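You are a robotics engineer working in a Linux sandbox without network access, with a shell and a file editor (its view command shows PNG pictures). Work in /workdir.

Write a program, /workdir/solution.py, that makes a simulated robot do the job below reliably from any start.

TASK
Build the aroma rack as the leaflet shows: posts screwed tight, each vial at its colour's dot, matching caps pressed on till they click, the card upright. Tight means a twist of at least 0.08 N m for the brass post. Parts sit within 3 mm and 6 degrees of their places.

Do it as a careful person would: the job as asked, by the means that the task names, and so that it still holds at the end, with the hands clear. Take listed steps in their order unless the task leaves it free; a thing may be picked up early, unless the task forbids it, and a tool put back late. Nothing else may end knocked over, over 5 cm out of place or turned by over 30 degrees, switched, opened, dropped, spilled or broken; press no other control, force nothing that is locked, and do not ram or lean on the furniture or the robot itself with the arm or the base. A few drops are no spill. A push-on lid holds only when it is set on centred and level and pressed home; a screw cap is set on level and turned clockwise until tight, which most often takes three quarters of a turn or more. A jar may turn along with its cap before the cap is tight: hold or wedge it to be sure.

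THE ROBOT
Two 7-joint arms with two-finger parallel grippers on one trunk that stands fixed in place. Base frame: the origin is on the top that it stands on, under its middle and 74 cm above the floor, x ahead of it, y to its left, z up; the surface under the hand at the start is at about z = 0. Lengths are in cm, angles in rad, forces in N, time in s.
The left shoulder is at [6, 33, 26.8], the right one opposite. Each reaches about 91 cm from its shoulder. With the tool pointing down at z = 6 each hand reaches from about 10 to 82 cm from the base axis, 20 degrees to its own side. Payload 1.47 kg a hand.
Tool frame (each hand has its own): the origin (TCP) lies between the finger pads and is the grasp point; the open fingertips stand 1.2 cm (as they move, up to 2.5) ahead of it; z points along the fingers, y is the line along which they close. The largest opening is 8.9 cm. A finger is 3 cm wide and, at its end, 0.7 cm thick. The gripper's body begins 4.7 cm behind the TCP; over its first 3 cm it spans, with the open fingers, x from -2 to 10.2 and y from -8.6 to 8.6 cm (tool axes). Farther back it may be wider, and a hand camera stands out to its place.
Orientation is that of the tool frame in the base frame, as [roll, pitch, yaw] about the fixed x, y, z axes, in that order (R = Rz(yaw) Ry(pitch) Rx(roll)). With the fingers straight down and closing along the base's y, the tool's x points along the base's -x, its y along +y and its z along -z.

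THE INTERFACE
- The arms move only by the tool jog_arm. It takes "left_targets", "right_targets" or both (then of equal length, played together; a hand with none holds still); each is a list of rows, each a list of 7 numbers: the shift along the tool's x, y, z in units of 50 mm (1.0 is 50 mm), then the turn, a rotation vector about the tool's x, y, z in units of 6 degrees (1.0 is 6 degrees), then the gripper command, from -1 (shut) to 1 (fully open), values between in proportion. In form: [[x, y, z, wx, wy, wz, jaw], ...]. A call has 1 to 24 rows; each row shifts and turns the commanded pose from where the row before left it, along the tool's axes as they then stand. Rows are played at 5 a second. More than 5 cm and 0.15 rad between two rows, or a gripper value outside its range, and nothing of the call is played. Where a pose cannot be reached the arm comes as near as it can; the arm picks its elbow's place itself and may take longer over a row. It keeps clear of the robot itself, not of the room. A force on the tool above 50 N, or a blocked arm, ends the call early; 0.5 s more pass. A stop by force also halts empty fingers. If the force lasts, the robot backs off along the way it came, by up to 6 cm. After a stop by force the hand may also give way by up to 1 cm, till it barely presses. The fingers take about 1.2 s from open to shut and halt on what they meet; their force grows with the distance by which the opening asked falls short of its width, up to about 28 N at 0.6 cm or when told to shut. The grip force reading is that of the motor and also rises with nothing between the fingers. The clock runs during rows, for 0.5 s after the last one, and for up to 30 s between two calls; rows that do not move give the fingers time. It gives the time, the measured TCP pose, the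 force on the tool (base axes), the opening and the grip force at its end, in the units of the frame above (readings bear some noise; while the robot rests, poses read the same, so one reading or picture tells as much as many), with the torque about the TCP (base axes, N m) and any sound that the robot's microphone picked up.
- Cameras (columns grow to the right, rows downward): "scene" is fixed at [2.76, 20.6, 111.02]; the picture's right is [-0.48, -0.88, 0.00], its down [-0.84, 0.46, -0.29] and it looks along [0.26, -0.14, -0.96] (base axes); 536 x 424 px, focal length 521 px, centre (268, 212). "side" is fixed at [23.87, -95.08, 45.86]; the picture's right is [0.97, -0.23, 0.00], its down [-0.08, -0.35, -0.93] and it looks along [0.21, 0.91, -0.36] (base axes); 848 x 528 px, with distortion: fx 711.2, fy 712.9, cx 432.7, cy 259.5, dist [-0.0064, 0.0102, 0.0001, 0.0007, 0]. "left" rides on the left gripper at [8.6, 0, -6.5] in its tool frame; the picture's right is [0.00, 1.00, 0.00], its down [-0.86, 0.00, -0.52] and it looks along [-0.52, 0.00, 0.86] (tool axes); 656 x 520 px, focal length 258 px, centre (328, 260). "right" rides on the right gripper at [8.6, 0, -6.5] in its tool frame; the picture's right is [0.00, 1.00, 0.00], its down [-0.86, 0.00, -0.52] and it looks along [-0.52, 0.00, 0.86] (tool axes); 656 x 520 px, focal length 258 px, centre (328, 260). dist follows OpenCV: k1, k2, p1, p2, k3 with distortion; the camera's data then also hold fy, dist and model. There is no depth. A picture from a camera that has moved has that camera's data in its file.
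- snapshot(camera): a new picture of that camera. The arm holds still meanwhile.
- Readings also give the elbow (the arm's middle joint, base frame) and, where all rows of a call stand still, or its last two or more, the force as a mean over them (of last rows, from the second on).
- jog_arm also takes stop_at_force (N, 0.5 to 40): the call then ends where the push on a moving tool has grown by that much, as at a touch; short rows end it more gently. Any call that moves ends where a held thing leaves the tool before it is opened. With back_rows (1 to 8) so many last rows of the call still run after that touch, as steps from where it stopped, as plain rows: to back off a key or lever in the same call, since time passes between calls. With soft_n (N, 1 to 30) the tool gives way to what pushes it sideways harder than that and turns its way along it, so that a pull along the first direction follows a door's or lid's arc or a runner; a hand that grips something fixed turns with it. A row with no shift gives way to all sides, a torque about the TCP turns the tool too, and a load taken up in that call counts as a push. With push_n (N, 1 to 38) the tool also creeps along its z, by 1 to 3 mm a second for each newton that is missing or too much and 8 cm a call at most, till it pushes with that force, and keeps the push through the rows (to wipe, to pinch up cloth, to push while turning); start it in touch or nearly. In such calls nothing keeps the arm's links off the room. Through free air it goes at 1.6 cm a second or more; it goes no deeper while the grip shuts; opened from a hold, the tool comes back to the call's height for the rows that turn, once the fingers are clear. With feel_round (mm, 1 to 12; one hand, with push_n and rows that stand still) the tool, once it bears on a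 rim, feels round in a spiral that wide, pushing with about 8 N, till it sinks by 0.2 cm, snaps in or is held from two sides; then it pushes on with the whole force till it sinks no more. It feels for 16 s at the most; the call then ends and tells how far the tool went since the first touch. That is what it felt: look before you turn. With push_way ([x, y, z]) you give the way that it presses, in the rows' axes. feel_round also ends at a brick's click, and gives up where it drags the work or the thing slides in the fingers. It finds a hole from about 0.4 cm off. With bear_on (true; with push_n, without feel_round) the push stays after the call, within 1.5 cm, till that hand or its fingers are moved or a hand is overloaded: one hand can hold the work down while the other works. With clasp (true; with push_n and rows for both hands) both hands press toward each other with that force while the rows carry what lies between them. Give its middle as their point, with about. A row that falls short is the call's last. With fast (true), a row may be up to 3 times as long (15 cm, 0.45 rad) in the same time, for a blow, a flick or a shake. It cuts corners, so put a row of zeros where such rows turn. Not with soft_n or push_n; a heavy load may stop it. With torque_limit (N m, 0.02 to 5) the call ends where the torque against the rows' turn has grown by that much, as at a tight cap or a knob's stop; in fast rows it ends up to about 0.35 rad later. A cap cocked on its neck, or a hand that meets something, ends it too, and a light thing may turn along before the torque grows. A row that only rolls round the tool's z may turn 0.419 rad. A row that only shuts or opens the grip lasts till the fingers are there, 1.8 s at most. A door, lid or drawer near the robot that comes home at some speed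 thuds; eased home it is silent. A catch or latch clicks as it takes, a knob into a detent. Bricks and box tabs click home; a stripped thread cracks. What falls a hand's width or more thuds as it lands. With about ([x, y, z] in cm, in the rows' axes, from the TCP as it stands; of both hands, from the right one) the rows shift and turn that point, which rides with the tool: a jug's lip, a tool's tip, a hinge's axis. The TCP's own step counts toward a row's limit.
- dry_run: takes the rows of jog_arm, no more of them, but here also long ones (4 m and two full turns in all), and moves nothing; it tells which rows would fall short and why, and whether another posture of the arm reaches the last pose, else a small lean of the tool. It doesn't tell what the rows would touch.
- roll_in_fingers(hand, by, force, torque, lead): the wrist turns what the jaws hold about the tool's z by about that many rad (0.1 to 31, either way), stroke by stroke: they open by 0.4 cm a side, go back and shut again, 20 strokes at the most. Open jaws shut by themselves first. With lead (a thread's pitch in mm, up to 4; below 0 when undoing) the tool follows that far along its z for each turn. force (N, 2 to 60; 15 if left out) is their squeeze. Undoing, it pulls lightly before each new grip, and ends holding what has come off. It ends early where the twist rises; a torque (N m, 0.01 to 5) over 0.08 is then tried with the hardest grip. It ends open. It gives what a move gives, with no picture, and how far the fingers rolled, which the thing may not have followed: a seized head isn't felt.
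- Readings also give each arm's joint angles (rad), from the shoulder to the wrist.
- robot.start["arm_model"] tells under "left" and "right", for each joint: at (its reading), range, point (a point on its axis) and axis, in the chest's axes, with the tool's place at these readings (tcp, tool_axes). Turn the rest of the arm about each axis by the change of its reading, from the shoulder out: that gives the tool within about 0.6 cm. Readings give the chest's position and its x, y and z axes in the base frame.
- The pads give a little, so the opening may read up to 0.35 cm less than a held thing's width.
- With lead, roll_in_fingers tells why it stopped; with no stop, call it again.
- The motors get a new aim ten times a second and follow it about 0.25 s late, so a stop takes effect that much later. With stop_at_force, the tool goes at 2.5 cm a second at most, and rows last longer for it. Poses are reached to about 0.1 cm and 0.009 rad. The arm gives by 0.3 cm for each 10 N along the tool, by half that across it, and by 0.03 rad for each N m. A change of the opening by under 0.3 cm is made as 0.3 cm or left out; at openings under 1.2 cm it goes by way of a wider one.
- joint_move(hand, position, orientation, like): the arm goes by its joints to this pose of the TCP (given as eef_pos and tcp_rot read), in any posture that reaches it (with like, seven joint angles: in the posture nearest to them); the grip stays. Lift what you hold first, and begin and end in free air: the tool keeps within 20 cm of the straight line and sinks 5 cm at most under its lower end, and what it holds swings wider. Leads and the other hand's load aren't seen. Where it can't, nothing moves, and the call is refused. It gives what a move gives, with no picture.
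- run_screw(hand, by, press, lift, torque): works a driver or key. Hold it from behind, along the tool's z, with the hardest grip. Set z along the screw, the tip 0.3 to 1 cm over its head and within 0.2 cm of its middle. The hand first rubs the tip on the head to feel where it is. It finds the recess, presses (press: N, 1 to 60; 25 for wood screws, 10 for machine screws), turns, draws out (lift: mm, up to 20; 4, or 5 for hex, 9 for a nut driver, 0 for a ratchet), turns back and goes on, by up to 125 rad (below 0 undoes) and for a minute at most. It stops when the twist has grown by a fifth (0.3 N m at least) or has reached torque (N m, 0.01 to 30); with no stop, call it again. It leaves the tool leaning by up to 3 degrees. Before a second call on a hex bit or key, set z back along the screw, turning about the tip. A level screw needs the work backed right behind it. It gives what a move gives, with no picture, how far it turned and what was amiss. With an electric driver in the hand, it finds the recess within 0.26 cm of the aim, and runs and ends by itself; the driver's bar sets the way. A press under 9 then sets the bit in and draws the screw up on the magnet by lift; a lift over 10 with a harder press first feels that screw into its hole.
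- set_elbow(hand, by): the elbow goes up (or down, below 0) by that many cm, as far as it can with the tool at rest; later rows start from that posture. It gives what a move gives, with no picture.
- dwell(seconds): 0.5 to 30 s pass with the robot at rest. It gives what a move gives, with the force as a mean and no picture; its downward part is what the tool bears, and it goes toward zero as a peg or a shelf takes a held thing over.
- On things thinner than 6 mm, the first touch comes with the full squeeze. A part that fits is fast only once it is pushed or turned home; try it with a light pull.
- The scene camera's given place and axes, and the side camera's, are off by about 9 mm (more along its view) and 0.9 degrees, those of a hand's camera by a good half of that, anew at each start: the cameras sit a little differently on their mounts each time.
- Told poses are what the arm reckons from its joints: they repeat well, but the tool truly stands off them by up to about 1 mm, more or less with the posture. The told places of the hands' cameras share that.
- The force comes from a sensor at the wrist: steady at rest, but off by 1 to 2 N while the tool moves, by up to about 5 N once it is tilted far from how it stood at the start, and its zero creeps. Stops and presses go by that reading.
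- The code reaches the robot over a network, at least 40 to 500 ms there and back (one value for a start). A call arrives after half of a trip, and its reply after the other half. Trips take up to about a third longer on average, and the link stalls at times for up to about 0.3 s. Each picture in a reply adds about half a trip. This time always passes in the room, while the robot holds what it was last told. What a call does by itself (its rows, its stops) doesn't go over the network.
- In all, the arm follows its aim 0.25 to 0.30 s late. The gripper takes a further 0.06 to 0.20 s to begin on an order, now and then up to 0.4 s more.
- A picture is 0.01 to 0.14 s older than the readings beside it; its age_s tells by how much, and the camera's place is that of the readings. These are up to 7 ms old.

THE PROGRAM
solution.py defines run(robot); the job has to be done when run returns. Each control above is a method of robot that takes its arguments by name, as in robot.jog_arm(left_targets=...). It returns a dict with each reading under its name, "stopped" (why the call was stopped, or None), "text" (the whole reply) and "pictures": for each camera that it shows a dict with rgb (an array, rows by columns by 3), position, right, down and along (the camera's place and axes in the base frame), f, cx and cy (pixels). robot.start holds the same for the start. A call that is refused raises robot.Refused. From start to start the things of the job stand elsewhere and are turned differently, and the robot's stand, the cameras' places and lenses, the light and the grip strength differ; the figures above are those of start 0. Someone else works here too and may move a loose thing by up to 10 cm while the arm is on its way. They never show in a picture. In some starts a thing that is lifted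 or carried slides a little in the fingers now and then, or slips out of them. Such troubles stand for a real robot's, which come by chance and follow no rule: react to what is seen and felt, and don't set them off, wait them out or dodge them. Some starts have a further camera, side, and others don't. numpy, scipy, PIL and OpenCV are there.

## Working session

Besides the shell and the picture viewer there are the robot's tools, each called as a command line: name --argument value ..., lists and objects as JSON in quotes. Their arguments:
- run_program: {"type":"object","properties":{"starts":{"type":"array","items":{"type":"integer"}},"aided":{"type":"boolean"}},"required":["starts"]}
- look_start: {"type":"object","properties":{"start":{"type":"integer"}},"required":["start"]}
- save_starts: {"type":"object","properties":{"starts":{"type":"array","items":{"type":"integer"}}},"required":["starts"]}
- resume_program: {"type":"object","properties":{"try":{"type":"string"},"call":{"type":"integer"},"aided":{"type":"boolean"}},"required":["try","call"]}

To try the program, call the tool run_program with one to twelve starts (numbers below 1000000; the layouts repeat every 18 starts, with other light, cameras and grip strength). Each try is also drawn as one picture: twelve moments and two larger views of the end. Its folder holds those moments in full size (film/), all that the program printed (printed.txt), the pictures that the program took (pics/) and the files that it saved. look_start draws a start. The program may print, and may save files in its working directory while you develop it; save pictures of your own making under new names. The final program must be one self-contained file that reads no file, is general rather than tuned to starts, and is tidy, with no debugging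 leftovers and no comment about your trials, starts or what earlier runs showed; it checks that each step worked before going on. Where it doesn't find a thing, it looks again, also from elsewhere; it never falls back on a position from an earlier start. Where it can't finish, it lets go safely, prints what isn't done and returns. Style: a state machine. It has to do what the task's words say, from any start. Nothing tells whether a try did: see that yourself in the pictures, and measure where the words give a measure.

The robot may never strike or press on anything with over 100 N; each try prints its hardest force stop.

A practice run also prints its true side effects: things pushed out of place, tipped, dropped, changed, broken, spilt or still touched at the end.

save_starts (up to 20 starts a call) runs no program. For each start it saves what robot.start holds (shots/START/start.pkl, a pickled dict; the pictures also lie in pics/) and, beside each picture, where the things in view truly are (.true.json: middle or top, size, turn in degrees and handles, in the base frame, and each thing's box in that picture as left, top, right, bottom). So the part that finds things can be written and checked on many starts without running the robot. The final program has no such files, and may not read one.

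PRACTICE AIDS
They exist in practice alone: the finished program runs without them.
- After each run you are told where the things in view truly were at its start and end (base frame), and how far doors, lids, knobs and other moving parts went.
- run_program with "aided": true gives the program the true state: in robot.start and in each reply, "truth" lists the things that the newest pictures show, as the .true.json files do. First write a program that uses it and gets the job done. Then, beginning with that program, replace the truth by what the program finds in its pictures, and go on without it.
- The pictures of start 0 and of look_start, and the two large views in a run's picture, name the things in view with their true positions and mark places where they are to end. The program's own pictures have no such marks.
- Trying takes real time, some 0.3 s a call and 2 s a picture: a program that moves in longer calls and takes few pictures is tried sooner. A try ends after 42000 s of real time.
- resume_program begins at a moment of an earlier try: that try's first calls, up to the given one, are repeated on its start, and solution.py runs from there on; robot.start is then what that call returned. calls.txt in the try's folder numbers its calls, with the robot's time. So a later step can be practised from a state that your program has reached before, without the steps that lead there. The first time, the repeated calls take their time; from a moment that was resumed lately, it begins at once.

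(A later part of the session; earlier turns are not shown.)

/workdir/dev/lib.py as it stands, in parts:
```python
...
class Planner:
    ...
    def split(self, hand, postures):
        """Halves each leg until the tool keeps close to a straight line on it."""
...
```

run_program --starts '[546,527,530,532,535,537,539,547,554]' --aided false

```text
start 546: the program ran to its end; ended at 1190 s after 522 calls; force stops 0; side effects: none; picture: runs/069_start546/film.png
truly, at the start (base frame, cm): aroma rack base middle [12.0, -1.0, 2.4], turned -92.0 degrees; holed rail middle [45.8, -5.1, 1.3], turned -160.0 degrees; cherry vial middle [26.8, 18.1, 5.8], turned -89.0 degrees; lemon vial middle [23.6, 25.1, 5.8], turned -89.0 degrees; mint vial middle [33.8, 18.2, 5.8], turned -89.0 degrees; violet vial middle [16.6, 25.0, 5.8], turned -89.0 degrees; pepper vial middle [30.6, 25.2, 5.8], turned -89.0 degrees; key card middle [39.7, -34.7, 5.4], turned -89.0 degrees; brass post middle [19.3, 18.0, 3.7], turned -89.0 degrees; brass post middle [22.6, -33.9, 1.7], turned 136.0 degrees; red vial cap middle [25.2, -43.6, 1.8], turned -53.0 degrees; yellow vial cap middle [26.1, -25.9, 1.8], turned 0.0 degrees; green vial cap middle [33.6, -41.7, 1.8], turned 127.0 degrees; purple vial cap middle [34.1, -31.8, 1.8], turned -89.0 degrees; black vial cap middle [-5.0, -32.4, 0.9], turned -50.0 degrees; beige work board middle [29.7, -6.8, 1.6], turned -89.0 degrees
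truly, at the end (base frame, cm): aroma rack base middle [25.4, -5.4, 2.6], turned -109.0 degrees; holed rail middle [27.1, -1.7, 7.8], turned -109.0 degrees; cherry vial middle [30.0, 6.6, 7.0], turned 88.0 degrees; lemon vial middle [28.5, 2.4, 7.0], turned 117.0 degrees; mint vial middle [27.1, -1.7, 7.0], turned 133.0 degrees; violet vial middle [25.6, -5.9, 7.0], turned -49.0 degrees; pepper vial middle [24.2, -10.1, 7.0], turned -140.0 degrees; key card middle [20.9, -19.0, 7.6], turned -110.0 degrees; brass post middle [22.9, -13.6, 5.9], turned 162.0 degrees; brass post middle [31.2, 10.2, 5.9], turned -57.0 degrees; red vial cap middle [30.0, 6.6, 11.6], turned -118.0 degrees; yellow vial cap middle [28.5, 2.4, 11.6], turned 72.0 degrees; green vial cap middle [27.1, -1.7, 11.6], turned -43.0 degrees; purple vial cap middle [25.6, -5.9, 11.6], turned 100.0 degrees; black vial cap middle [24.2, -10.1, 11.6], turned 169.0 degrees
The aroma rack is built.

start 527: the program ran to its end; ended at 1442 s after 697 calls; force stops 0; side effects: none; picture: runs/069_start527/film.png
truly, at the start (base frame, cm): aroma rack base middle [20.4, -7.8, 2.6], turned -90.0 degrees; holed rail middle [41.1, 2.6, 1.4], turned 139.0 degrees; cherry vial middle [28.2, 17.2, 5.8], turned -90.0 degrees; lemon vial middle [25.2, 24.2, 5.8], turned -90.0 degrees; mint vial middle [35.2, 17.2, 5.8], turned -90.0 degrees; violet vial middle [18.2, 24.2, 5.8], turned -90.0 degrees; pepper vial middle [32.2, 24.2, 5.8], turned -90.0 degrees; key card middle [40.2, -35.8, 5.4], turned -90.0 degrees; brass post middle [10.9, 14.3, 0.8], turned 102.0 degrees; brass post middle [21.2, -35.9, 1.7], turned -32.0 degrees; red vial cap middle [25.3, -44.1, 1.8], turned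 -147.0 degrees; yellow vial cap middle [27.4, -34.1, 1.8], turned 101.0 degrees; green vial cap middle [36.4, -39.8, 1.8], turned -91.0 degrees; purple vial cap middle [36.5, -34.6, 1.8], turned 64.0 degrees; black vial cap middle [18.2, -39.8, 1.8], turned -90.0 degrees; aroma rack leaflet middle [58.2, -42.3, 13.3], turned -89.0 degrees
truly, at the end (base frame, cm): aroma rack base middle [20.3, -7.9, 2.6], turned -90.0 degrees; holed rail middle [20.7, -3.9, 7.8], turned 90.0 degrees; cherry vial middle [20.7, 4.8, 7.0], turned -91.0 degrees; lemon vial middle [20.7, 0.4, 7.0], turned 38.0 degrees; mint vial middle [20.6, -3.9, 7.0], turned -113.0 degrees; violet vial middle [20.7, -8.3, 7.0], turned -59.0 degrees; pepper vial middle [20.6, -12.7, 7.0], turned -72.0 degrees; key card middle [14.2, -22.0, 2.2], turned -90.0 degrees; brass post middle [20.6, -16.5, 5.9], turned 16.0 degrees; brass post middle [20.6, 8.7, 5.9], turned -150.0 degrees; red vial cap middle [20.7, 4.8, 11.6], turned 123.0 degrees; yellow vial cap middle [20.7, 0.4, 11.6], turned 40.0 degrees; green vial cap middle [20.6, -3.9, 11.6], turned 153.0 degrees; purple vial cap middle [20.7, -8.3, 11.6], turned -176.0 degrees; black vial cap middle [20.6, -12.7, 11.6], turned -166.0 degrees
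The aroma rack is built.

start 530: the program ran to its end; ended at 1370 s after 615 calls; force stops 0; side effects: none; picture: runs/069_start530/film.png
truly, at the start (base frame, cm): aroma rack base middle [15.5, 3.7, 2.6], turned 104.0 degrees; holed rail middle [32.9, -4.9, 1.4], turned -77.0 degrees; cherry vial middle [28.2, 27.2, 5.8], turned -90.0 degrees; lemon vial middle [25.2, 34.2, 5.8], turned -90.0 degrees; mint vial middle [35.2, 27.2, 5.8], turned -90.0 degrees; violet vial middle [18.2, 34.2, 5.8], turned -90.0 degrees; pepper vial middle [32.2, 34.2, 5.8], turned -90.0 degrees; key card middle [40.2, -25.8, 5.4], turned -90.0 degrees; brass post middle [18.0, 28.5, 1.7], turned 113.0 degrees; brass post middle [9.6, -23.5, 0.8], turned 3.0 degrees; red vial cap middle [23.1, -33.2, 1.8], turned 175.0 degrees; yellow vial cap middle [26.9, -26.3, 1.8], turned 48.0 degrees; green vial cap middle [32.2, -29.8, 1.8], turned -90.0 degrees; purple vial cap middle [34.7, -22.8, 1.8], turned -90.0 degrees; black vial cap middle [17.2, -28.6, 1.8], turned 1.0 degrees; beige work board middle [30.7, 2.2, 1.6], turned -90.0 degrees
truly, at the end (base frame, cm): aroma rack base middle [19.6, 2.5, 2.6], turned 89.0 degrees; holed rail middle [19.3, -1.6, 7.8], turned -90.0 degrees; cherry vial middle [19.2, -10.3, 7.0], turned 120.0 degrees; lemon vial middle [19.3, -5.8, 7.0], turned 3.0 degrees; mint vial middle [19.2, -1.5, 7.0], turned 29.0 degrees; violet vial middle [19.2, 2.9, 7.0], turned -166.0 degrees; pepper vial middle [19.3, 7.3, 7.0], turned -120.0 degrees; key card middle [19.4, 16.8, 7.6], turned 90.0 degrees; brass post middle [19.2, -14.1, 5.9], turned 27.0 degrees; brass post middle [19.4, 11.1, 5.9], turned -17.0 degrees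; red vial cap middle [19.2, -10.3, 11.6], turned -141.0 degrees; yellow vial cap middle [19.3, -5.8, 11.6], turned 152.0 degrees; green vial cap middle [19.2, -1.5, 11.6], turned -61.0 degrees; purple vial cap middle [19.2, 2.9, 11.6], turned 74.0 degrees; black vial cap middle [19.3, 7.3, 11.6], turned -74.0 degrees
The aroma rack is built.

start 532: the program ran to its end; ended at 1202 s after 591 calls; force stops 0; side effects: none; picture: runs/069_start532/film.png
truly, at the start (base frame, cm): aroma rack base middle [20.4, 2.2, 2.6], turned -90.0 degrees; holed rail middle [43.8, 3.5, 1.4], turned -128.0 degrees; cherry vial middle [28.2, 27.2, 5.8], turned -90.0 degrees; lemon vial middle [25.2, 34.2, 5.8], turned -90.0 degrees; mint vial middle [35.2, 27.2, 5.8], turned -90.0 degrees; violet vial middle [18.2, 34.2, 5.8], turned -90.0 degrees; pepper vial middle [32.2, 34.2, 5.8], turned -90.0 degrees; key card middle [40.2, -25.8, 5.4], turned -90.0 degrees; brass post middle [19.9, 23.8, 1.7], turned 144.0 degrees; brass post middle [18.0, -25.4, 1.7], turned -98.0 degrees; red vial cap middle [22.9, -31.4, 1.8], turned 132.0 degrees; yellow vial cap middle [28.0, -20.2, 1.8], turned -29.0 degrees; green vial cap middle [34.8, -31.8, 1.8], turned 132.0 degrees; purple vial cap middle [30.5, -25.2, 1.8], turned 90.0 degrees; black vial cap middle [18.2, -29.8, 1.8], turned -90.0 degrees; aroma rack leaflet middle [57.7, -36.8, 13.3], turned -90.0 degrees
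truly, at the end (base frame, cm): aroma rack base middle [26.6, 2.2, 2.6], turned -110.0 degrees; holed rail middle [28.3, 5.9, 7.8], turned -110.0 degrees; cherry vial middle [31.3, 14.1, 7.0], turned 160.0 degrees; lemon vial middle [29.9, 10.0, 7.0], turned -35.0 degrees; mint vial middle [28.3, 5.9, 7.0], turned -77.0 degrees; violet vial middle [26.8, 1.8, 7.0], turned -35.0 degrees; pepper vial middle [25.2, -2.3, 7.0], turned 70.0 degrees; key card middle [21.9, -11.3, 7.6], turned -110.0 degrees; brass post middle [32.6, 17.7, 5.9], turned 19.0 degrees; brass post middle [23.9, -6.0, 5.9], turned -94.0 degrees; red vial cap middle [31.3, 14.1, 11.6], turned -23.0 degrees; yellow vial cap middle [29.9, 10.0, 11.6], turned -79.0 degrees; green vial cap middle [28.3, 5.9, 11.6], turned -143.0 degrees; purple vial cap middle [26.8, 1.8, 11.6], turned -95.0 degrees; black vial cap middle [25.2, -2.3, 11.6], turned 175.0 degrees
The aroma rack is built.

start 535: the program ran to its end; ended at 1328 s after 580 calls; force stops 0; side effects: none; picture: runs/069_start535/film.png
truly, at the start (base frame, cm): aroma rack base middle [14.0, 0.3, 1.7], turned 91.0 degrees; holed rail middle [39.0, -8.5, 1.4], turned -69.0 degrees; cherry vial middle [33.2, 22.2, 5.8], turned -90.0 degrees; lemon vial middle [30.2, 29.2, 5.8], turned -90.0 degrees; mint vial middle [40.2, 22.2, 5.8], turned -90.0 degrees; violet vial middle [23.2, 29.2, 5.8], turned -90.0 degrees; pepper vial middle [37.2, 29.2, 5.8], turned -90.0 degrees; key card middle [45.2, -30.8, 5.4], turned -90.0 degrees; brass post middle [28.5, 24.2, 1.7], turned 166.0 degrees; brass post middle [23.7, -24.7, 1.7], turned -113.0 degrees; red vial cap middle [30.2, -34.8, 1.8], turned -90.0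 degrees; yellow vial cap middle [34.9, -31.6, 1.8], turned 142.0 degrees; green vial cap middle [37.4, -40.3, 1.8], turned -45.0 degrees; purple vial cap middle [39.7, -27.8, 1.8], turned -90.0 degrees; black vial cap middle [25.0, -38.3, 1.8], turned -156.0 degrees; beige work board middle [35.7, -2.8, 1.6], turned -90.0 degrees
truly, at the end (base frame, cm): aroma rack base middle [25.6, -0.6, 2.6], turned 91.0 degrees; holed rail middle [25.4, -4.6, 7.8], turned -89.0 degrees; cherry vial middle [25.4, -13.4, 7.0], turned 121.0 degrees; lemon vial middle [25.4, -9.0, 7.0], turned 166.0 degrees; mint vial middle [25.3, -4.6, 7.0], turned 44.0 degrees; violet vial middle [25.3, -0.3, 7.0], turned -135.0 degrees; pepper vial middle [25.2, 4.2, 7.0], turned -104.0 degrees; key card middle [25.1, 13.6, 7.6], turned 90.0 degrees; brass post middle [25.2, 8.0, 5.9], turned 173.0 degrees; brass post middle [25.4, -17.2, 5.9], turned 79.0 degrees; red vial cap middle [25.4, -13.4, 11.6], turned -14.0 degrees; yellow vial cap middle [25.4, -9.0, 11.6], turned 9.0 degrees; green vial cap middle [25.3, -4.6, 11.6], turned -165.0 degrees; purple vial cap middle [25.3, -0.3, 11.6], turned 180.0 degrees; black vial cap middle [25.2, 4.2, 11.6], turned 114.0 degrees
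The aroma rack is built.

start 537: the program ran to its end; ended at 1236 s after 588 calls; force stops 0; side effects: none; picture: runs/069_start537/film.png
truly, at the start (base frame, cm): aroma rack base middle [21.1, 7.5, 2.6], turned 82.0 degrees; holed rail middle [47.9, 18.7, 1.4], turned -157.0 degrees; cherry vial middle [33.2, 32.2, 5.8], turned -90.0 degrees; lemon vial middle [30.2, 39.2, 5.8], turned -90.0 degrees; mint vial middle [40.2, 32.2, 5.8], turned -90.0 degrees; violet vial middle [23.2, 39.2, 5.8], turned -90.0 degrees; pepper vial middle [37.2, 39.2, 5.8], turned -90.0 degrees; key card middle [45.2, -20.8, 5.4], turned -90.0 degrees; brass post middle [18.2, 30.7, 1.4], turned -180.0 degrees; brass post middle [15.7, -13.5, 0.8], turned -34.0 degrees; red vial cap middle [30.2, -24.8, 1.8], turned -90.0 degrees; yellow vial cap middle [34.9, -19.6, 1.8], turned 56.0 degrees; green vial cap middle [39.6, -25.2, 1.8], turned 82.0 degrees; purple vial cap middle [41.5, -16.9, 1.8], turned 104.0 degrees; black vial cap middle [24.5, -30.0, 1.8], turned -152.0 degrees; beige work board middle [35.7, 7.2, 1.6], turned -90.0 degrees
truly, at the end (base frame, cm): aroma rack base middle [27.9, 6.9, 2.6], turned 100.0 degrees; holed rail middle [28.3, 2.9, 7.8], turned -80.0 degrees; cherry vial middle [29.7, -5.7, 7.0], turned -122.0 degrees; lemon vial middle [29.0, -1.4, 7.0], turned -29.0 degrees; mint vial middle [28.3, 2.9, 7.0], turned -111.0 degrees; violet vial middle [27.5, 7.3, 7.0], turned -127.0 degrees; pepper vial middle [26.8, 11.6, 7.0], turned -35.0 degrees; key card middle [25.2, 20.9, 7.6], turned 100.0 degrees; brass post middle [26.1, 15.4, 5.9], turned 104.0 degrees; brass post middle [30.3, -9.5, 5.9], turned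 61.0 degrees; red vial cap middle [29.7, -5.7, 11.6], turned 24.0 degrees; yellow vial cap middle [29.0, -1.4, 11.6], turned -160.0 degrees; green vial cap middle [28.3, 2.9, 11.6], turned -89.0 degrees; purple vial cap middle [27.5, 7.3, 11.6], turned 174.0 degrees; black vial cap middle [26.8, 11.6, 11.6], turned 83.0 degrees
The aroma rack is built.

start 539: the program ran to its end; ended at 1368 s after 630 calls; force stops 0; side effects: none; picture: runs/069_start539/film.png
truly, at the start (base frame, cm): aroma rack base middle [20.4, 2.2, 2.6], turned -90.0 degrees; holed rail middle [44.2, 1.6, 1.4], turned -39.0 degrees; cherry vial middle [28.2, 27.2, 5.8], turned -90.0 degrees; lemon vial middle [25.2, 34.2, 5.8], turned -90.0 degrees; mint vial middle [35.2, 27.2, 5.8], turned -90.0 degrees; violet vial middle [18.2, 34.2, 5.8], turned -90.0 degrees; pepper vial middle [32.2, 34.2, 5.8], turned -90.0 degrees; key card middle [40.2, -25.8, 5.4], turned -90.0 degrees; brass post middle [12.5, 24.3, 1.1], turned -81.0 degrees; brass post middle [16.6, -22.5, 1.7], turned 164.0 degrees; red vial cap middle [24.0, -34.4, 1.8], turned -35.0 degrees; yellow vial cap middle [28.6, -26.0, 1.8], turned -164.0 degrees; green vial cap middle [30.4, -31.5, 1.8], turned 13.0 degrees; purple vial cap middle [34.2, -27.1, 1.8], turned 90.0 degrees; black vial cap middle [17.7, -31.1, 1.8], turned 38.0 degrees; beige work board middle [30.7, 2.2, 1.6], turned -90.0 degrees
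truly, at the end (base frame, cm): aroma rack base middle [25.5, -2.0, 2.6], turned -80.0 degrees; holed rail middle [25.2, 1.9, 7.8], turned -80.0 degrees; cherry vial middle [23.7, 10.6, 7.0], turned 145.0 degrees; lemon vial middle [24.5, 6.3, 7.0], turned 100.0 degrees; mint vial middle [25.1, 2.0, 7.0], turned -37.0 degrees; violet vial middle [25.9, -2.4, 7.0], turned -20.0 degrees; pepper vial middle [26.7, -6.7, 7.0], turned -20.0 degrees; key card middle [28.2, -16.0, 7.6], turned -80.0 degrees; brass post middle [23.0, 14.4, 5.9], turned -13.0 degrees; brass post middle [27.3, -10.4, 5.9], turned 140.0 degrees; red vial cap middle [23.7, 10.6, 11.6], turned 176.0 degrees; yellow vial cap middle [24.5, 6.3, 11.6], turned 130.0 degrees; green vial cap middle [25.1, 2.0, 11.6], turned 38.0 degrees; purple vial cap middle [25.9, -2.4, 11.6], turned -50.0 degrees; black vial cap middle [26.7, -6.7, 11.6], turned 95.0 degrees
The aroma rack is built.

start 547: the program ran to its end; ended at 1229 s after 583 calls; force stops 0; side effects: none; picture: runs/069_start547/film.png
truly, at the start (base frame, cm): aroma rack base middle [15.6, -6.8, 2.3], turned -102.0 degrees; holed rail middle [49.8, -5.2, 1.4], turned -121.0 degrees; cherry vial middle [33.2, 12.2, 5.8], turned -90.0 degrees; lemon vial middle [30.2, 19.2, 5.8], turned -90.0 degrees; mint vial middle [40.2, 12.2, 5.8], turned -90.0 degrees; violet vial middle [23.2, 19.2, 5.8], turned -90.0 degrees; pepper vial middle [37.2, 19.2, 5.8], turned -90.0 degrees; key card middle [45.2, -40.8, 5.4], turned -90.0 degrees; brass post middle [26.4, 9.0, 1.7], turned -71.0 degrees; brass post middle [17.5, -31.0, 0.8], turned -81.0 degrees; red vial cap middle [30.2, -44.8, 1.8], turned -90.0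 degrees; yellow vial cap middle [34.8, -35.0, 1.8], turned 51.0 degrees; green vial cap middle [37.1, -43.0, 1.8], turned 73.0 degrees; purple vial cap middle [39.7, -37.8, 1.8], turned -90.0 degrees; black vial cap middle [9.0, -43.2, 0.9], turned 92.0 degrees; aroma rack leaflet middle [62.7, -51.8, 13.3], turned -90.0 degrees
truly, at the end (base frame, cm): aroma rack base middle [30.7, -12.6, 2.6], turned -100.0 degrees; holed rail middle [31.8, -8.7, 7.8], turned -100.0 degrees; cherry vial middle [33.3, 0.0, 7.0], turned 50.0 degrees; lemon vial middle [32.5, -4.4, 7.0], turned -160.0 degrees; mint vial middle [31.7, -8.7, 7.0], turned 34.0 degrees; violet vial middle [31.0, -13.0, 7.0], turned 66.0 degrees; pepper vial middle [30.1, -17.3, 7.0], turned 94.0 degrees; key card middle [28.6, -26.7, 7.6], turned -100.0 degrees; brass post middle [33.9, 3.7, 5.9], turned -76.0 degrees; brass post middle [29.5, -21.1, 5.9], turned -75.0 degrees; red vial cap middle [33.3, 0.0, 11.6], turned -56.0 degrees; yellow vial cap middle [32.5, -4.4, 11.6], turned -35.0 degrees; green vial cap middle [31.7, -8.7, 11.6], turned 107.0 degrees; purple vial cap middle [31.0, -13.0, 11.6], turned 34.0 degrees; black vial cap middle [30.1, -17.3, 11.6], turned 111.0 degrees
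The aroma rack is built.

start 554: the program ran to its end; ended at 1487 s after 612 calls; force stops 0; side effects: none; picture: runs/069_start554/film.png
truly, at the start (base frame, cm): aroma rack base middle [19.3, 1.1, 2.6], turned -90.0 degrees; holed rail middle [34.1, 0.0, 1.4], turned 75.0 degrees; cherry vial middle [27.0, 26.1, 5.8], turned -90.0 degrees; lemon vial middle [24.0, 33.1, 5.8], turned -90.0 degrees; mint vial middle [34.0, 26.1, 5.8], turned -90.0 degrees; violet vial middle [17.0, 33.1, 5.8], turned -90.0 degrees; pepper vial middle [31.0, 33.1, 5.8], turned -90.0 degrees; key card middle [39.2, -26.9, 5.4], turned -90.0 degrees; brass post middle [11.3, 23.4, 1.1], turned -180.0 degrees; brass post middle [16.9, -23.2, 1.7], turned 51.0 degrees; red vial cap middle [22.2, -34.0, 1.8], turned 1.0 degrees; yellow vial cap middle [26.7, -21.5, 1.8], turned 62.0 degrees; green vial cap middle [35.6, -34.4, 1.8], turned -47.0 degrees; purple vial cap middle [35.0, -24.2, 1.8], turned -173.0 degrees; black vial cap middle [18.5, -29.2, 1.8], turned 46.0 degrees; aroma rack leaflet middle [57.4, -36.4, 13.3], turned -89.0 degrees
truly, at the end (base frame, cm): aroma rack base middle [19.0, 0.8, 2.6], turned -90.0 degrees; holed rail middle [19.4, 4.9, 7.8], turned 90.0 degrees; cherry vial middle [19.4, 13.6, 7.0], turned -91.0 degrees; lemon vial middle [19.4, 9.1, 7.0], turned -120.0 degrees; mint vial middle [19.3, 4.8, 7.0], turned 135.0 degrees; violet vial middle [19.4, 0.4, 7.0], turned -2.0 degrees; pepper vial middle [19.3, -4.0, 7.0], turned -75.0 degrees; key card middle [19.4, -13.6, 7.6], turned -90.0 degrees; brass post middle [19.3, -7.8, 5.9], turned 161.0 degrees; red vial cap middle [19.4, 13.6, 11.6], turned 166.0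 degrees; yellow vial cap middle [19.4, 9.1, 11.6], turned 3.0 degrees; green vial cap middle [19.3, 4.8, 11.6], turned 161.0 degrees; purple vial cap middle [19.4, 0.4, 11.6], turned -53.0 degrees; black vial cap middle [19.3, -4.0, 11.6], turned 30.0 degrees
The aroma rack is built.
```

View /workdir/runs/069_start527/film.png

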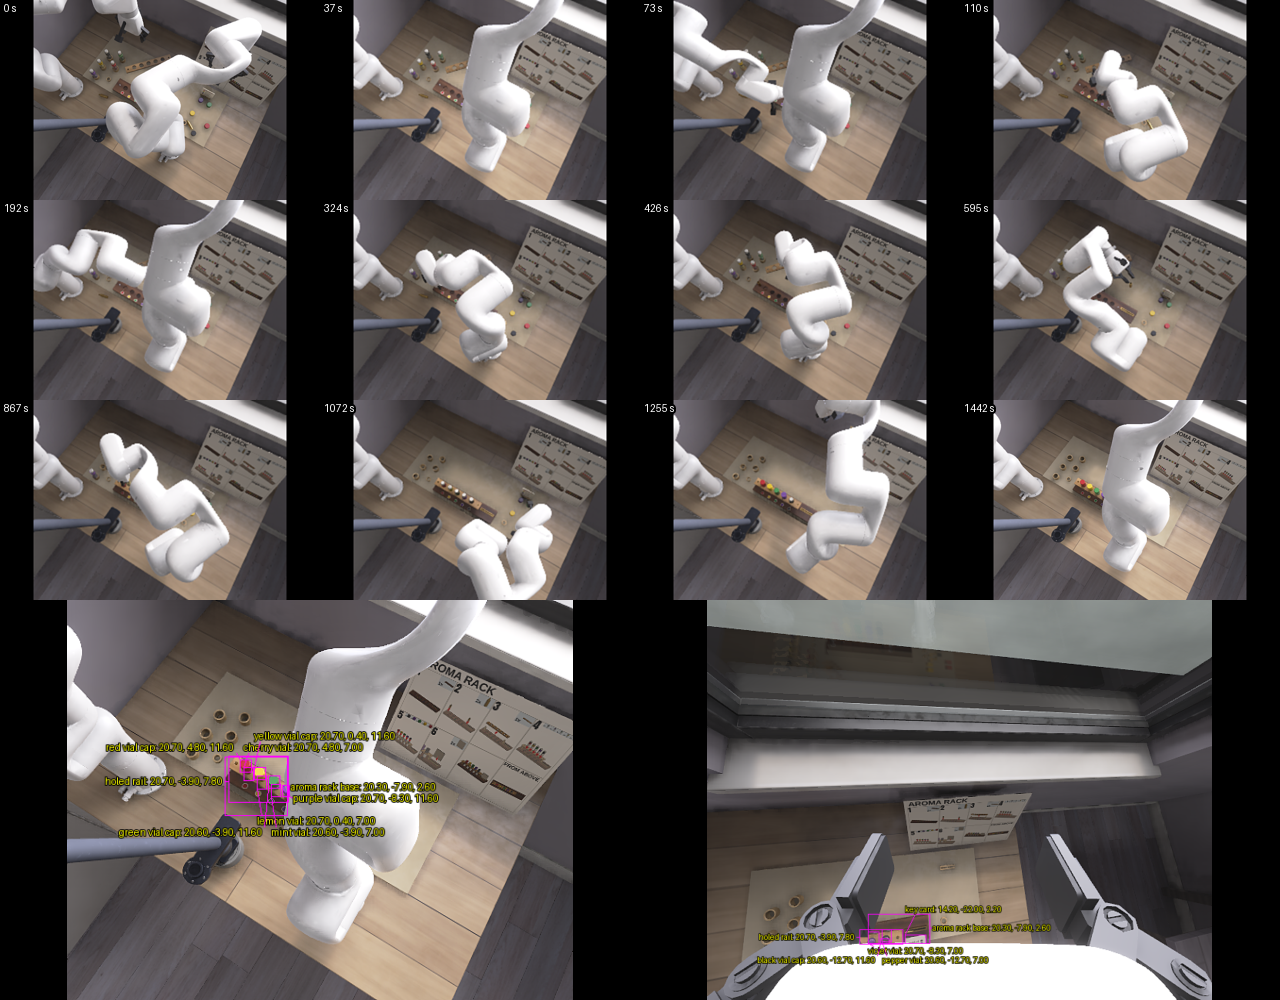

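```bash
cd /workdir; tail -110 runs/069_start527/calls.txt | tr '\n' ';'; echo; ls runs/069_start527/pics | grep png | sort -n | tail -32 | tr '\n' ' '; cat src/k_fit.py
```

```text
586 1274.3 s jog_arm;587 1274.5 s snapshot;588 1276.2 s jog_arm;589 1277.8 s jog_arm;590 1278.0 s snapshot;591 1280.6 s joint_move;592 1282.2 s joint_move;593 1284.5 s jog_arm;594 1284.7 s snapshot;595 1288.1 s joint_move;596 1289.3 s jog_arm;597 1289.5 s snapshot;598 1292.9 s joint_move;599 1295.3 s joint_move;600 1297.5 s joint_move;601 1299.9 s jog_arm;602 1300.1 s snapshot;603 1303.0 s jog_arm;604 1306.3 s jog_arm;605 1306.5 s snapshot;606 1308.3 s jog_arm;607 1308.5 s snapshot;608 1310.2 s jog_arm;609 1311.7 s jog_arm;610 1311.9 s snapshot;611 1314.1 s joint_move;612 1315.3 s dwell;613 1315.5 s snapshot;614 1319.0 s jog_arm;615 1319.2 s snapshot;616 1322.2 s jog_arm;617 1324.8 s jog_arm;618 1326.3 s jog_arm;619 1327.9 s jog_arm;620 1329.6 s jog_arm;621 1330.8 s jog_arm;622 1333.8 s jog_arm;623 1335.3 s jog_arm;624 1335.5 s snapshot;625 1339.7 s joint_move;626 1342.0 s jog_arm;627 1342.2 s snapshot;628 1344.3 s jog_arm;629 1347.7 s jog_arm;630 1347.9 s snapshot;631 1349.9 s jog_arm;632 1350.1 s snapshot;633 1351.8 s jog_arm;634 1353.3 s jog_arm;635 1353.5 s snapshot;636 1355.5 s joint_move;637 1356.7 s dwell;638 1356.9 s snapshot;639 1364.9 s jog_arm;640 1366.4 s jog_arm;641 1368.2 s jog_arm;642 1368.4 s snapshot;643 1370.4 s jog_arm;644 1371.9 s jog_arm;645 1372.1 s snapshot;646 1373.6 s jog_arm;647 1374.8 s jog_arm;648 1377.1 s jog_arm;649 1378.6 s jog_arm;650 1379.8 s dwell;651 1380.0 s snapshot;652 1381.8 s jog_arm;653 1383.4 s dwell;654 1385.0 s jog_arm;655 1386.2 s dwell;656 1386.4 s snapshot;657 1387.7 s jog_arm;658 1389.3 s jog_arm;659 1391.0 s dwell;660 1392.5 s jog_arm;661 1393.7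 s dwell;662 1393.9 s snapshot;663 1395.2 s jog_arm;664 1396.8 s jog_arm;665 1398.5 s dwell;666 1400.0 s jog_arm;667 1401.2 s dwell;668 1401.4 s snapshot;669 1402.7 s jog_arm;670 1404.3 s jog_arm;671 1406.0 s dwell;672 1407.5 s jog_arm;673 1408.7 s dwell;674 1408.9 s snapshot;675 1410.3 s jog_arm;676 1411.8 s jog_arm;677 1413.5 s dwell;678 1415.1 s jog_arm;679 1416.2 s dwell;680 1416.4 s snapshot;681 1417.8 s jog_arm;682 1419.3 s jog_arm;683 1421.0 s dwell;684 1422.6 s jog_arm;685 1423.8 s dwell;686 1424.0 s snapshot;687 1426.7 s jog_arm;688 1426.9 s snapshot;689 1429.9 s joint_move;690 1432.0 s jog_arm;691 1432.2 s snapshot;692 1434.0 s joint_move;693 1435.2 s jog_arm;694 1435.4 s snapshot;695 1442.0 s joint_move;
619_right.png 628_right.png 636_left.png 639_left.png 642_left.png 645_left.png 649_left.png 652_left.png 657_right.png 660_right.png 662_right.png 665_right.png 668_right.png 670_right.png 680_right.png 683_right.png 686_right.png 688_right.png 691_right.png 694_right.png 698_right.png 701_right.png 707_right.png 712_right.png 719_right.png 725_right.png 731_right.png 737_right.png 743_right.png 745_right.png 748_right.png 751_right.png 

# ---------------------------------------------------------------------------------------------
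# Fitting parts to the rack
# ---------------------------------------------------------------------------------------------

# How far above its seat a part first meets the rack, and how far above it may come to rest.
ENTRY = {"post": STUD_HEIGHT, "rail": POST_LENGTH - POST_SHOULDER, "vial": POCKET_DEPTH + POST_SHOULDER + RAIL[2],
         "cap": 1.3, "card": HOLDER[2]}
HOME = {"post": 0.62, "rail": 0.25, "vial": 0.3, "cap": 0.45, "card": 0.7}
ON_POINT, UPRIGHT = 0.96, 1.4 * DEG
CANT, GUIDING = 12 * DEG, 15.0
TIGHT, THREAD, PRESSES = 0.12, 1.0, (24, 33, 40)


class Fitter:
    """Lowers a held part into its seat on the rack and fastens it there."""

    def __init__(self, hands):
        self.hands, self.body, self.eyes, self.world = hands, hands.body, hands.eyes, hands.world

    def sight(self, seat, view):
        """Where the view shows the seat to be; a cap's seat goes with its vial, which has some play."""
        world, eyes, part = self.world, self.eyes, self.hands.part
        least = 0.3 if part is world.rail else 0.12
        if eyes.in_view(world.base, [view]) > least and not eyes.confirm(world.base, [view], SURE / 2):
            raise Lost(world.base, "is not at its place")
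        frame = world.base.pose @ seat
        if part.kind == "cap":
            vial = world.vials[COLOURS.index(part.colour)]
            score, found = eyes.refit(vial, [view])
            if score < SURE / 4:
                vial.unseat()
                raise Lost(vial, "is no longer in its seat")
            aside = (apply(found, STOPPER[1] * EZ) - frame[:3, 3]) * (1, 1, 0)
            note("vial top", score, aside, part=vial, frame=found)
            frame = shifted(frame, aside) if score > SURE and length(aside) < 0.35 else frame
        return self.hands.matched(frame, self.hands.carry.place.frame)

    def peer(self):
        """A view of the base past the held rail, which hides it from straight above."""
        hand, across = self.hands.hand, self.world.base.pose[:3, 1]
        self.body.move(hand, shifted(self.body.aim[hand], math.copysign(8.0, across[0]) * across), stop_at_force=TOUCH)
        return self.hands.check_load()

    def insert(self, seat):
        """Lowers the held part into the seat, having looked where that is from afar and from close by."""
        hands, kind = self.hands, self.hands.part.kind
        view = hands.bring(hands.carry.place)
        frame = self.sight(seat, self.peer() if kind == "rail" else view)
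        over = ENTRY[kind] + (2.0 if kind == "cap" else 0.9)
        if kind == "card":
            hands.gauge(shifted(frame, -2.0 * self.world.base.pose[:3, 1]))
            self.body.go(hands.hand, shifted(self.body.aim[hands.hand], over * EZ), speed=4)
        self.body.go(hands.hand, shifted(hands.tool_for(frame), over * EZ), stop_at_force=TOUCH)
        frame = self.sight(seat, hands.check_load())
        if kind == "post":
            hands.lower(frame, ENTRY[kind], ON_POINT)
            if self.coax(frame):
                return
            self.body.go(hands.hand, shifted(self.body.aim[hands.hand], 0.9 * EZ), speed=3, stop_at_force=TOUCH)
            frame = self.sight(seat, hands.check_load())
        if hands.is_by_edges:
            self.sidle(frame)
        else:
            hands.lower(frame, ENTRY[kind], HOME[kind])

    def sidle(self, frame):
        """Enters a card that is held by its edges corner first, slides it to the slot's end and rights it there."""
        body, hands, hand = self.body, self.hands, self.hands.hand
        along, across = self.world.base.pose[:3, :2].T
        corner = frame[:3, 3] + CARD[0] / 2 * along
        hands.lower(shifted(swung(frame, corner, CANT * across), -0.7 * along), ENTRY["card"], HOME["card"])
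        body.go(hand, shifted(body.aim[hand], 0.6 * EZ), speed=2)
        body.move(hand, shifted(body.aim[hand], 1.2 * along), speed=0.8, stop_at_force=TOUCH)
        note("sidled", (hands.held_pose() - swung(frame, corner, CANT * across))[:3, 3] @ self.world.base.pose[:3, :3], body.force(hand), sound(body))
        body.go(hand, shifted(body.aim[hand], -0.08 * along), speed=1)
        upright = swung(body.aim[hand], corner + ENTRY["card"] * EZ, -CANT * across)
        if body.move(hand, upright, speed=2, stop_at_force=GUIDING):
            note("righted", (hands.held_pose() - frame)[:3, 3] @ self.world.base.pose[:3, :3], body.force(hand))
            body.move(hand, shifted(upright, -1.2 * EZ), speed=1, stop_at_force=TOUCH)
        note("sunk", (hands.held_pose() - frame)[:3, 3] @ self.world.base.pose[:3, :3], body.force(hand), sound(body))
        hands.feel_load()
        if hands.height_over(frame) > HOME["card"]:
            raise Trouble("the card does not go down to its place")

    def coax(self, frame):
        """Works a post that has caught on the point of its stud down onto it; tells whether it went."""
        body, hands, hand = self.body, self.hands, self.hands.hand
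        rolls = [0.08] * 5 + [-0.08] * 10 + [0.08] * 5
        wiggle = [body.row(hand, np.eye(4), flat_pose(0, 0, 0, roll)) for roll in rolls], dict(push_n=7, soft_n=2)
        spiral = body.still_rows(hand, 4), dict(push_n=9, feel_round=2)
        for rows, options in (wiggle, spiral, wiggle, spiral):
            if hands.height_over(frame) < HOME["post"]:
                break
            body.call("jog_arm", **{hand + "_targets": rows}, **options)
            body.take_aim(hand)
            hands.feel_load()
            note("coax", list(options), hands.height_over(frame), body.force(hand), sound(body))
        return hands.height_over(frame) < HOME["post"]

    def screw(self, seat):
        """Turns the post down its stud; tells whether it came to bear the torque."""
        body, hand = self.body, self.hands.hand
        wrist, tight = body.posture(hand)[6], False
        self.world.place(self.hands.part, self.world.base.pose @ seat)
        body.load[hand] = None
        for _ in range(4):
            reply = body.call("roll_in_fingers", hand=hand, by=20.0, force=15, torque=TIGHT, lead=THREAD)
            note("roll", sound(body), self.body.tool(hand)[:3, 3] - body.aim[hand][:3, 3])
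            tight = "torque" in (reply["stopped"] or "")
            if tight:
                break
        body.take_aim(hand)
        self.hands.release(self.world.base.pose @ seat)
        back = (wrist - body.posture(hand)[6]) * body.planner.arms[hand].wrist_sense
        body.go(hand, *[body.aim[hand] @ flat_pose(0, 0, 0, back * step / 4) for step in (1, 2, 3, 4)])
        return tight

    def press(self):
        """Lets go of the cap on its vial and presses it with the shut fingertips; tells whether it clicked."""
        body, hands, hand = self.body, self.hands, self.hands.hand
        cap = hands.held_pose() if hands.is_holding else hands.part.pose
        hands.release(cap)
        top = pose(apply(cap, (CAP_HEIGHT + reach_of_tips(0.0)) * EZ), body.aim[hand][:3, :3])
        body.go(hand, shifted(body.aim[hand], (CAP_HEIGHT + 0.6) * EZ), speed=4, settle=0)
        body.set_jaw(hand, 0.0)
        body.go(hand, shifted(top, 0.5 * EZ), speed=4)
        for force in PRESSES:
            if self.has_clicked():
                break
            body.move(hand, shifted(top, -1.8 * EZ), speed=1.0, stop_at_force=force)
            note("press", force, body.tool(hand)[:3, 3] - top[:3, 3], body.force(hand), sound(body))
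        return self.has_clicked()

    def has_clicked(self):
        return any(word in sound for sound in self.body.heard for word in ("snap", "click"))

    def steady(self, seat):
        """Lets go of the card in its slot and rights it between the barely open fingers while it leans."""
        body, hands, hand = self.body, self.hands, self.hands.hand
        frame = hands.matched(self.world.base.pose @ seat, hands.carry.place.frame)
        if not hands.is_holding:
            body.go(hand, frame @ hands.carry.grip.tool, speed=2, stop_at_force=TOUCH)
        hands.release(frame)
        for attempt in range(9):
            body.rest()
            lean = self.lean(seat, [self.eyes.snap(hand)])
            if abs(lean) < UPRIGHT:
                return
            if attempt:
                body.go(hand, shifted(body.aim[hand], math.copysign(0.06, lean) * self.world.base.pose[:3, 1]), speed=1)
            body.set_jaw(hand, CARD[1] + 0.06)
            note("guided", body.opening(hand))
            body.rest(1.0)
            body.set_jaw(hand, hands.carry.grip.opening)

    def lean(self, seat, views):
        """By what angle about its lower edge the card leans in the slot."""
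        slot = self.world.base.pose @ seat
        _, frame = fit_card_in_slot(slot, views, self.world.things([self.world.card]), across=0.03)
        note("lean", turn_vector(slot[:3, :3].T @ frame[:3, :3])[0] / DEG, part=self.world.card, frame=frame)
        return turn_vector(slot[:3, :3].T @ frame[:3, :3])[0]

    def is_seated(self, part, seat, views):
        """Whether the views bear out that the part is in its seat; the pale card shows less well than the rest."""
        frame, hiders = self.world.base.pose @ seat, self.world.things([part])
        outline, doubt = OUTLINES[part.kind], doubt_of(0.03, 0.2, 0.004, 0.003)
        fits = [fit(outline, shifted(frame, rise * EZ), views, doubt, hiders=hiders) for rise in (0.0, 0.5, 1.0)]
        score = max(merit(part, found, views, hiders) - 0.08 * (found[2, 3] - frame[2, 3]) for found in fits)
        note("seated", part.name, score, part=part, frame=frame)
        return score > (SURE / 2 if part.kind == "card" else SURE)
```

```bash
cd /workdir; cat > dev/pics.py <<'E'
import cv2,glob,numpy as np,sys
d=glob.glob('/workdir/runs/'+sys.argv[1]+'*')[0]+'/pics/'
ims=[]
for a in sys.argv[2:]:
    f=glob.glob(d+a+'_*.png')[0]; im=cv2.imread(f); cv2.putText(im,f.split('/')[-1],(5,20),0,0.7,(0,0,255),2); ims.append(im)
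n=2 if len(ims) in (2,4) else 3 if len(ims)>1 else 1
while len(ims)%n: ims.append(ims[0]*0)
cv2.imwrite('/workdir/v/a.png',np.vstack([np.hstack(ims[i:i+n]) for i in range(0,len(ims),n)]))
E
python dev/pics.py 069_start527 668 670 680 683 686 688 691 694 698; cp v/a.png v/b.png; python dev/pics.py 069_start527 701 707 712 719 725 743 745 748 751
```

```text
(no output)
```

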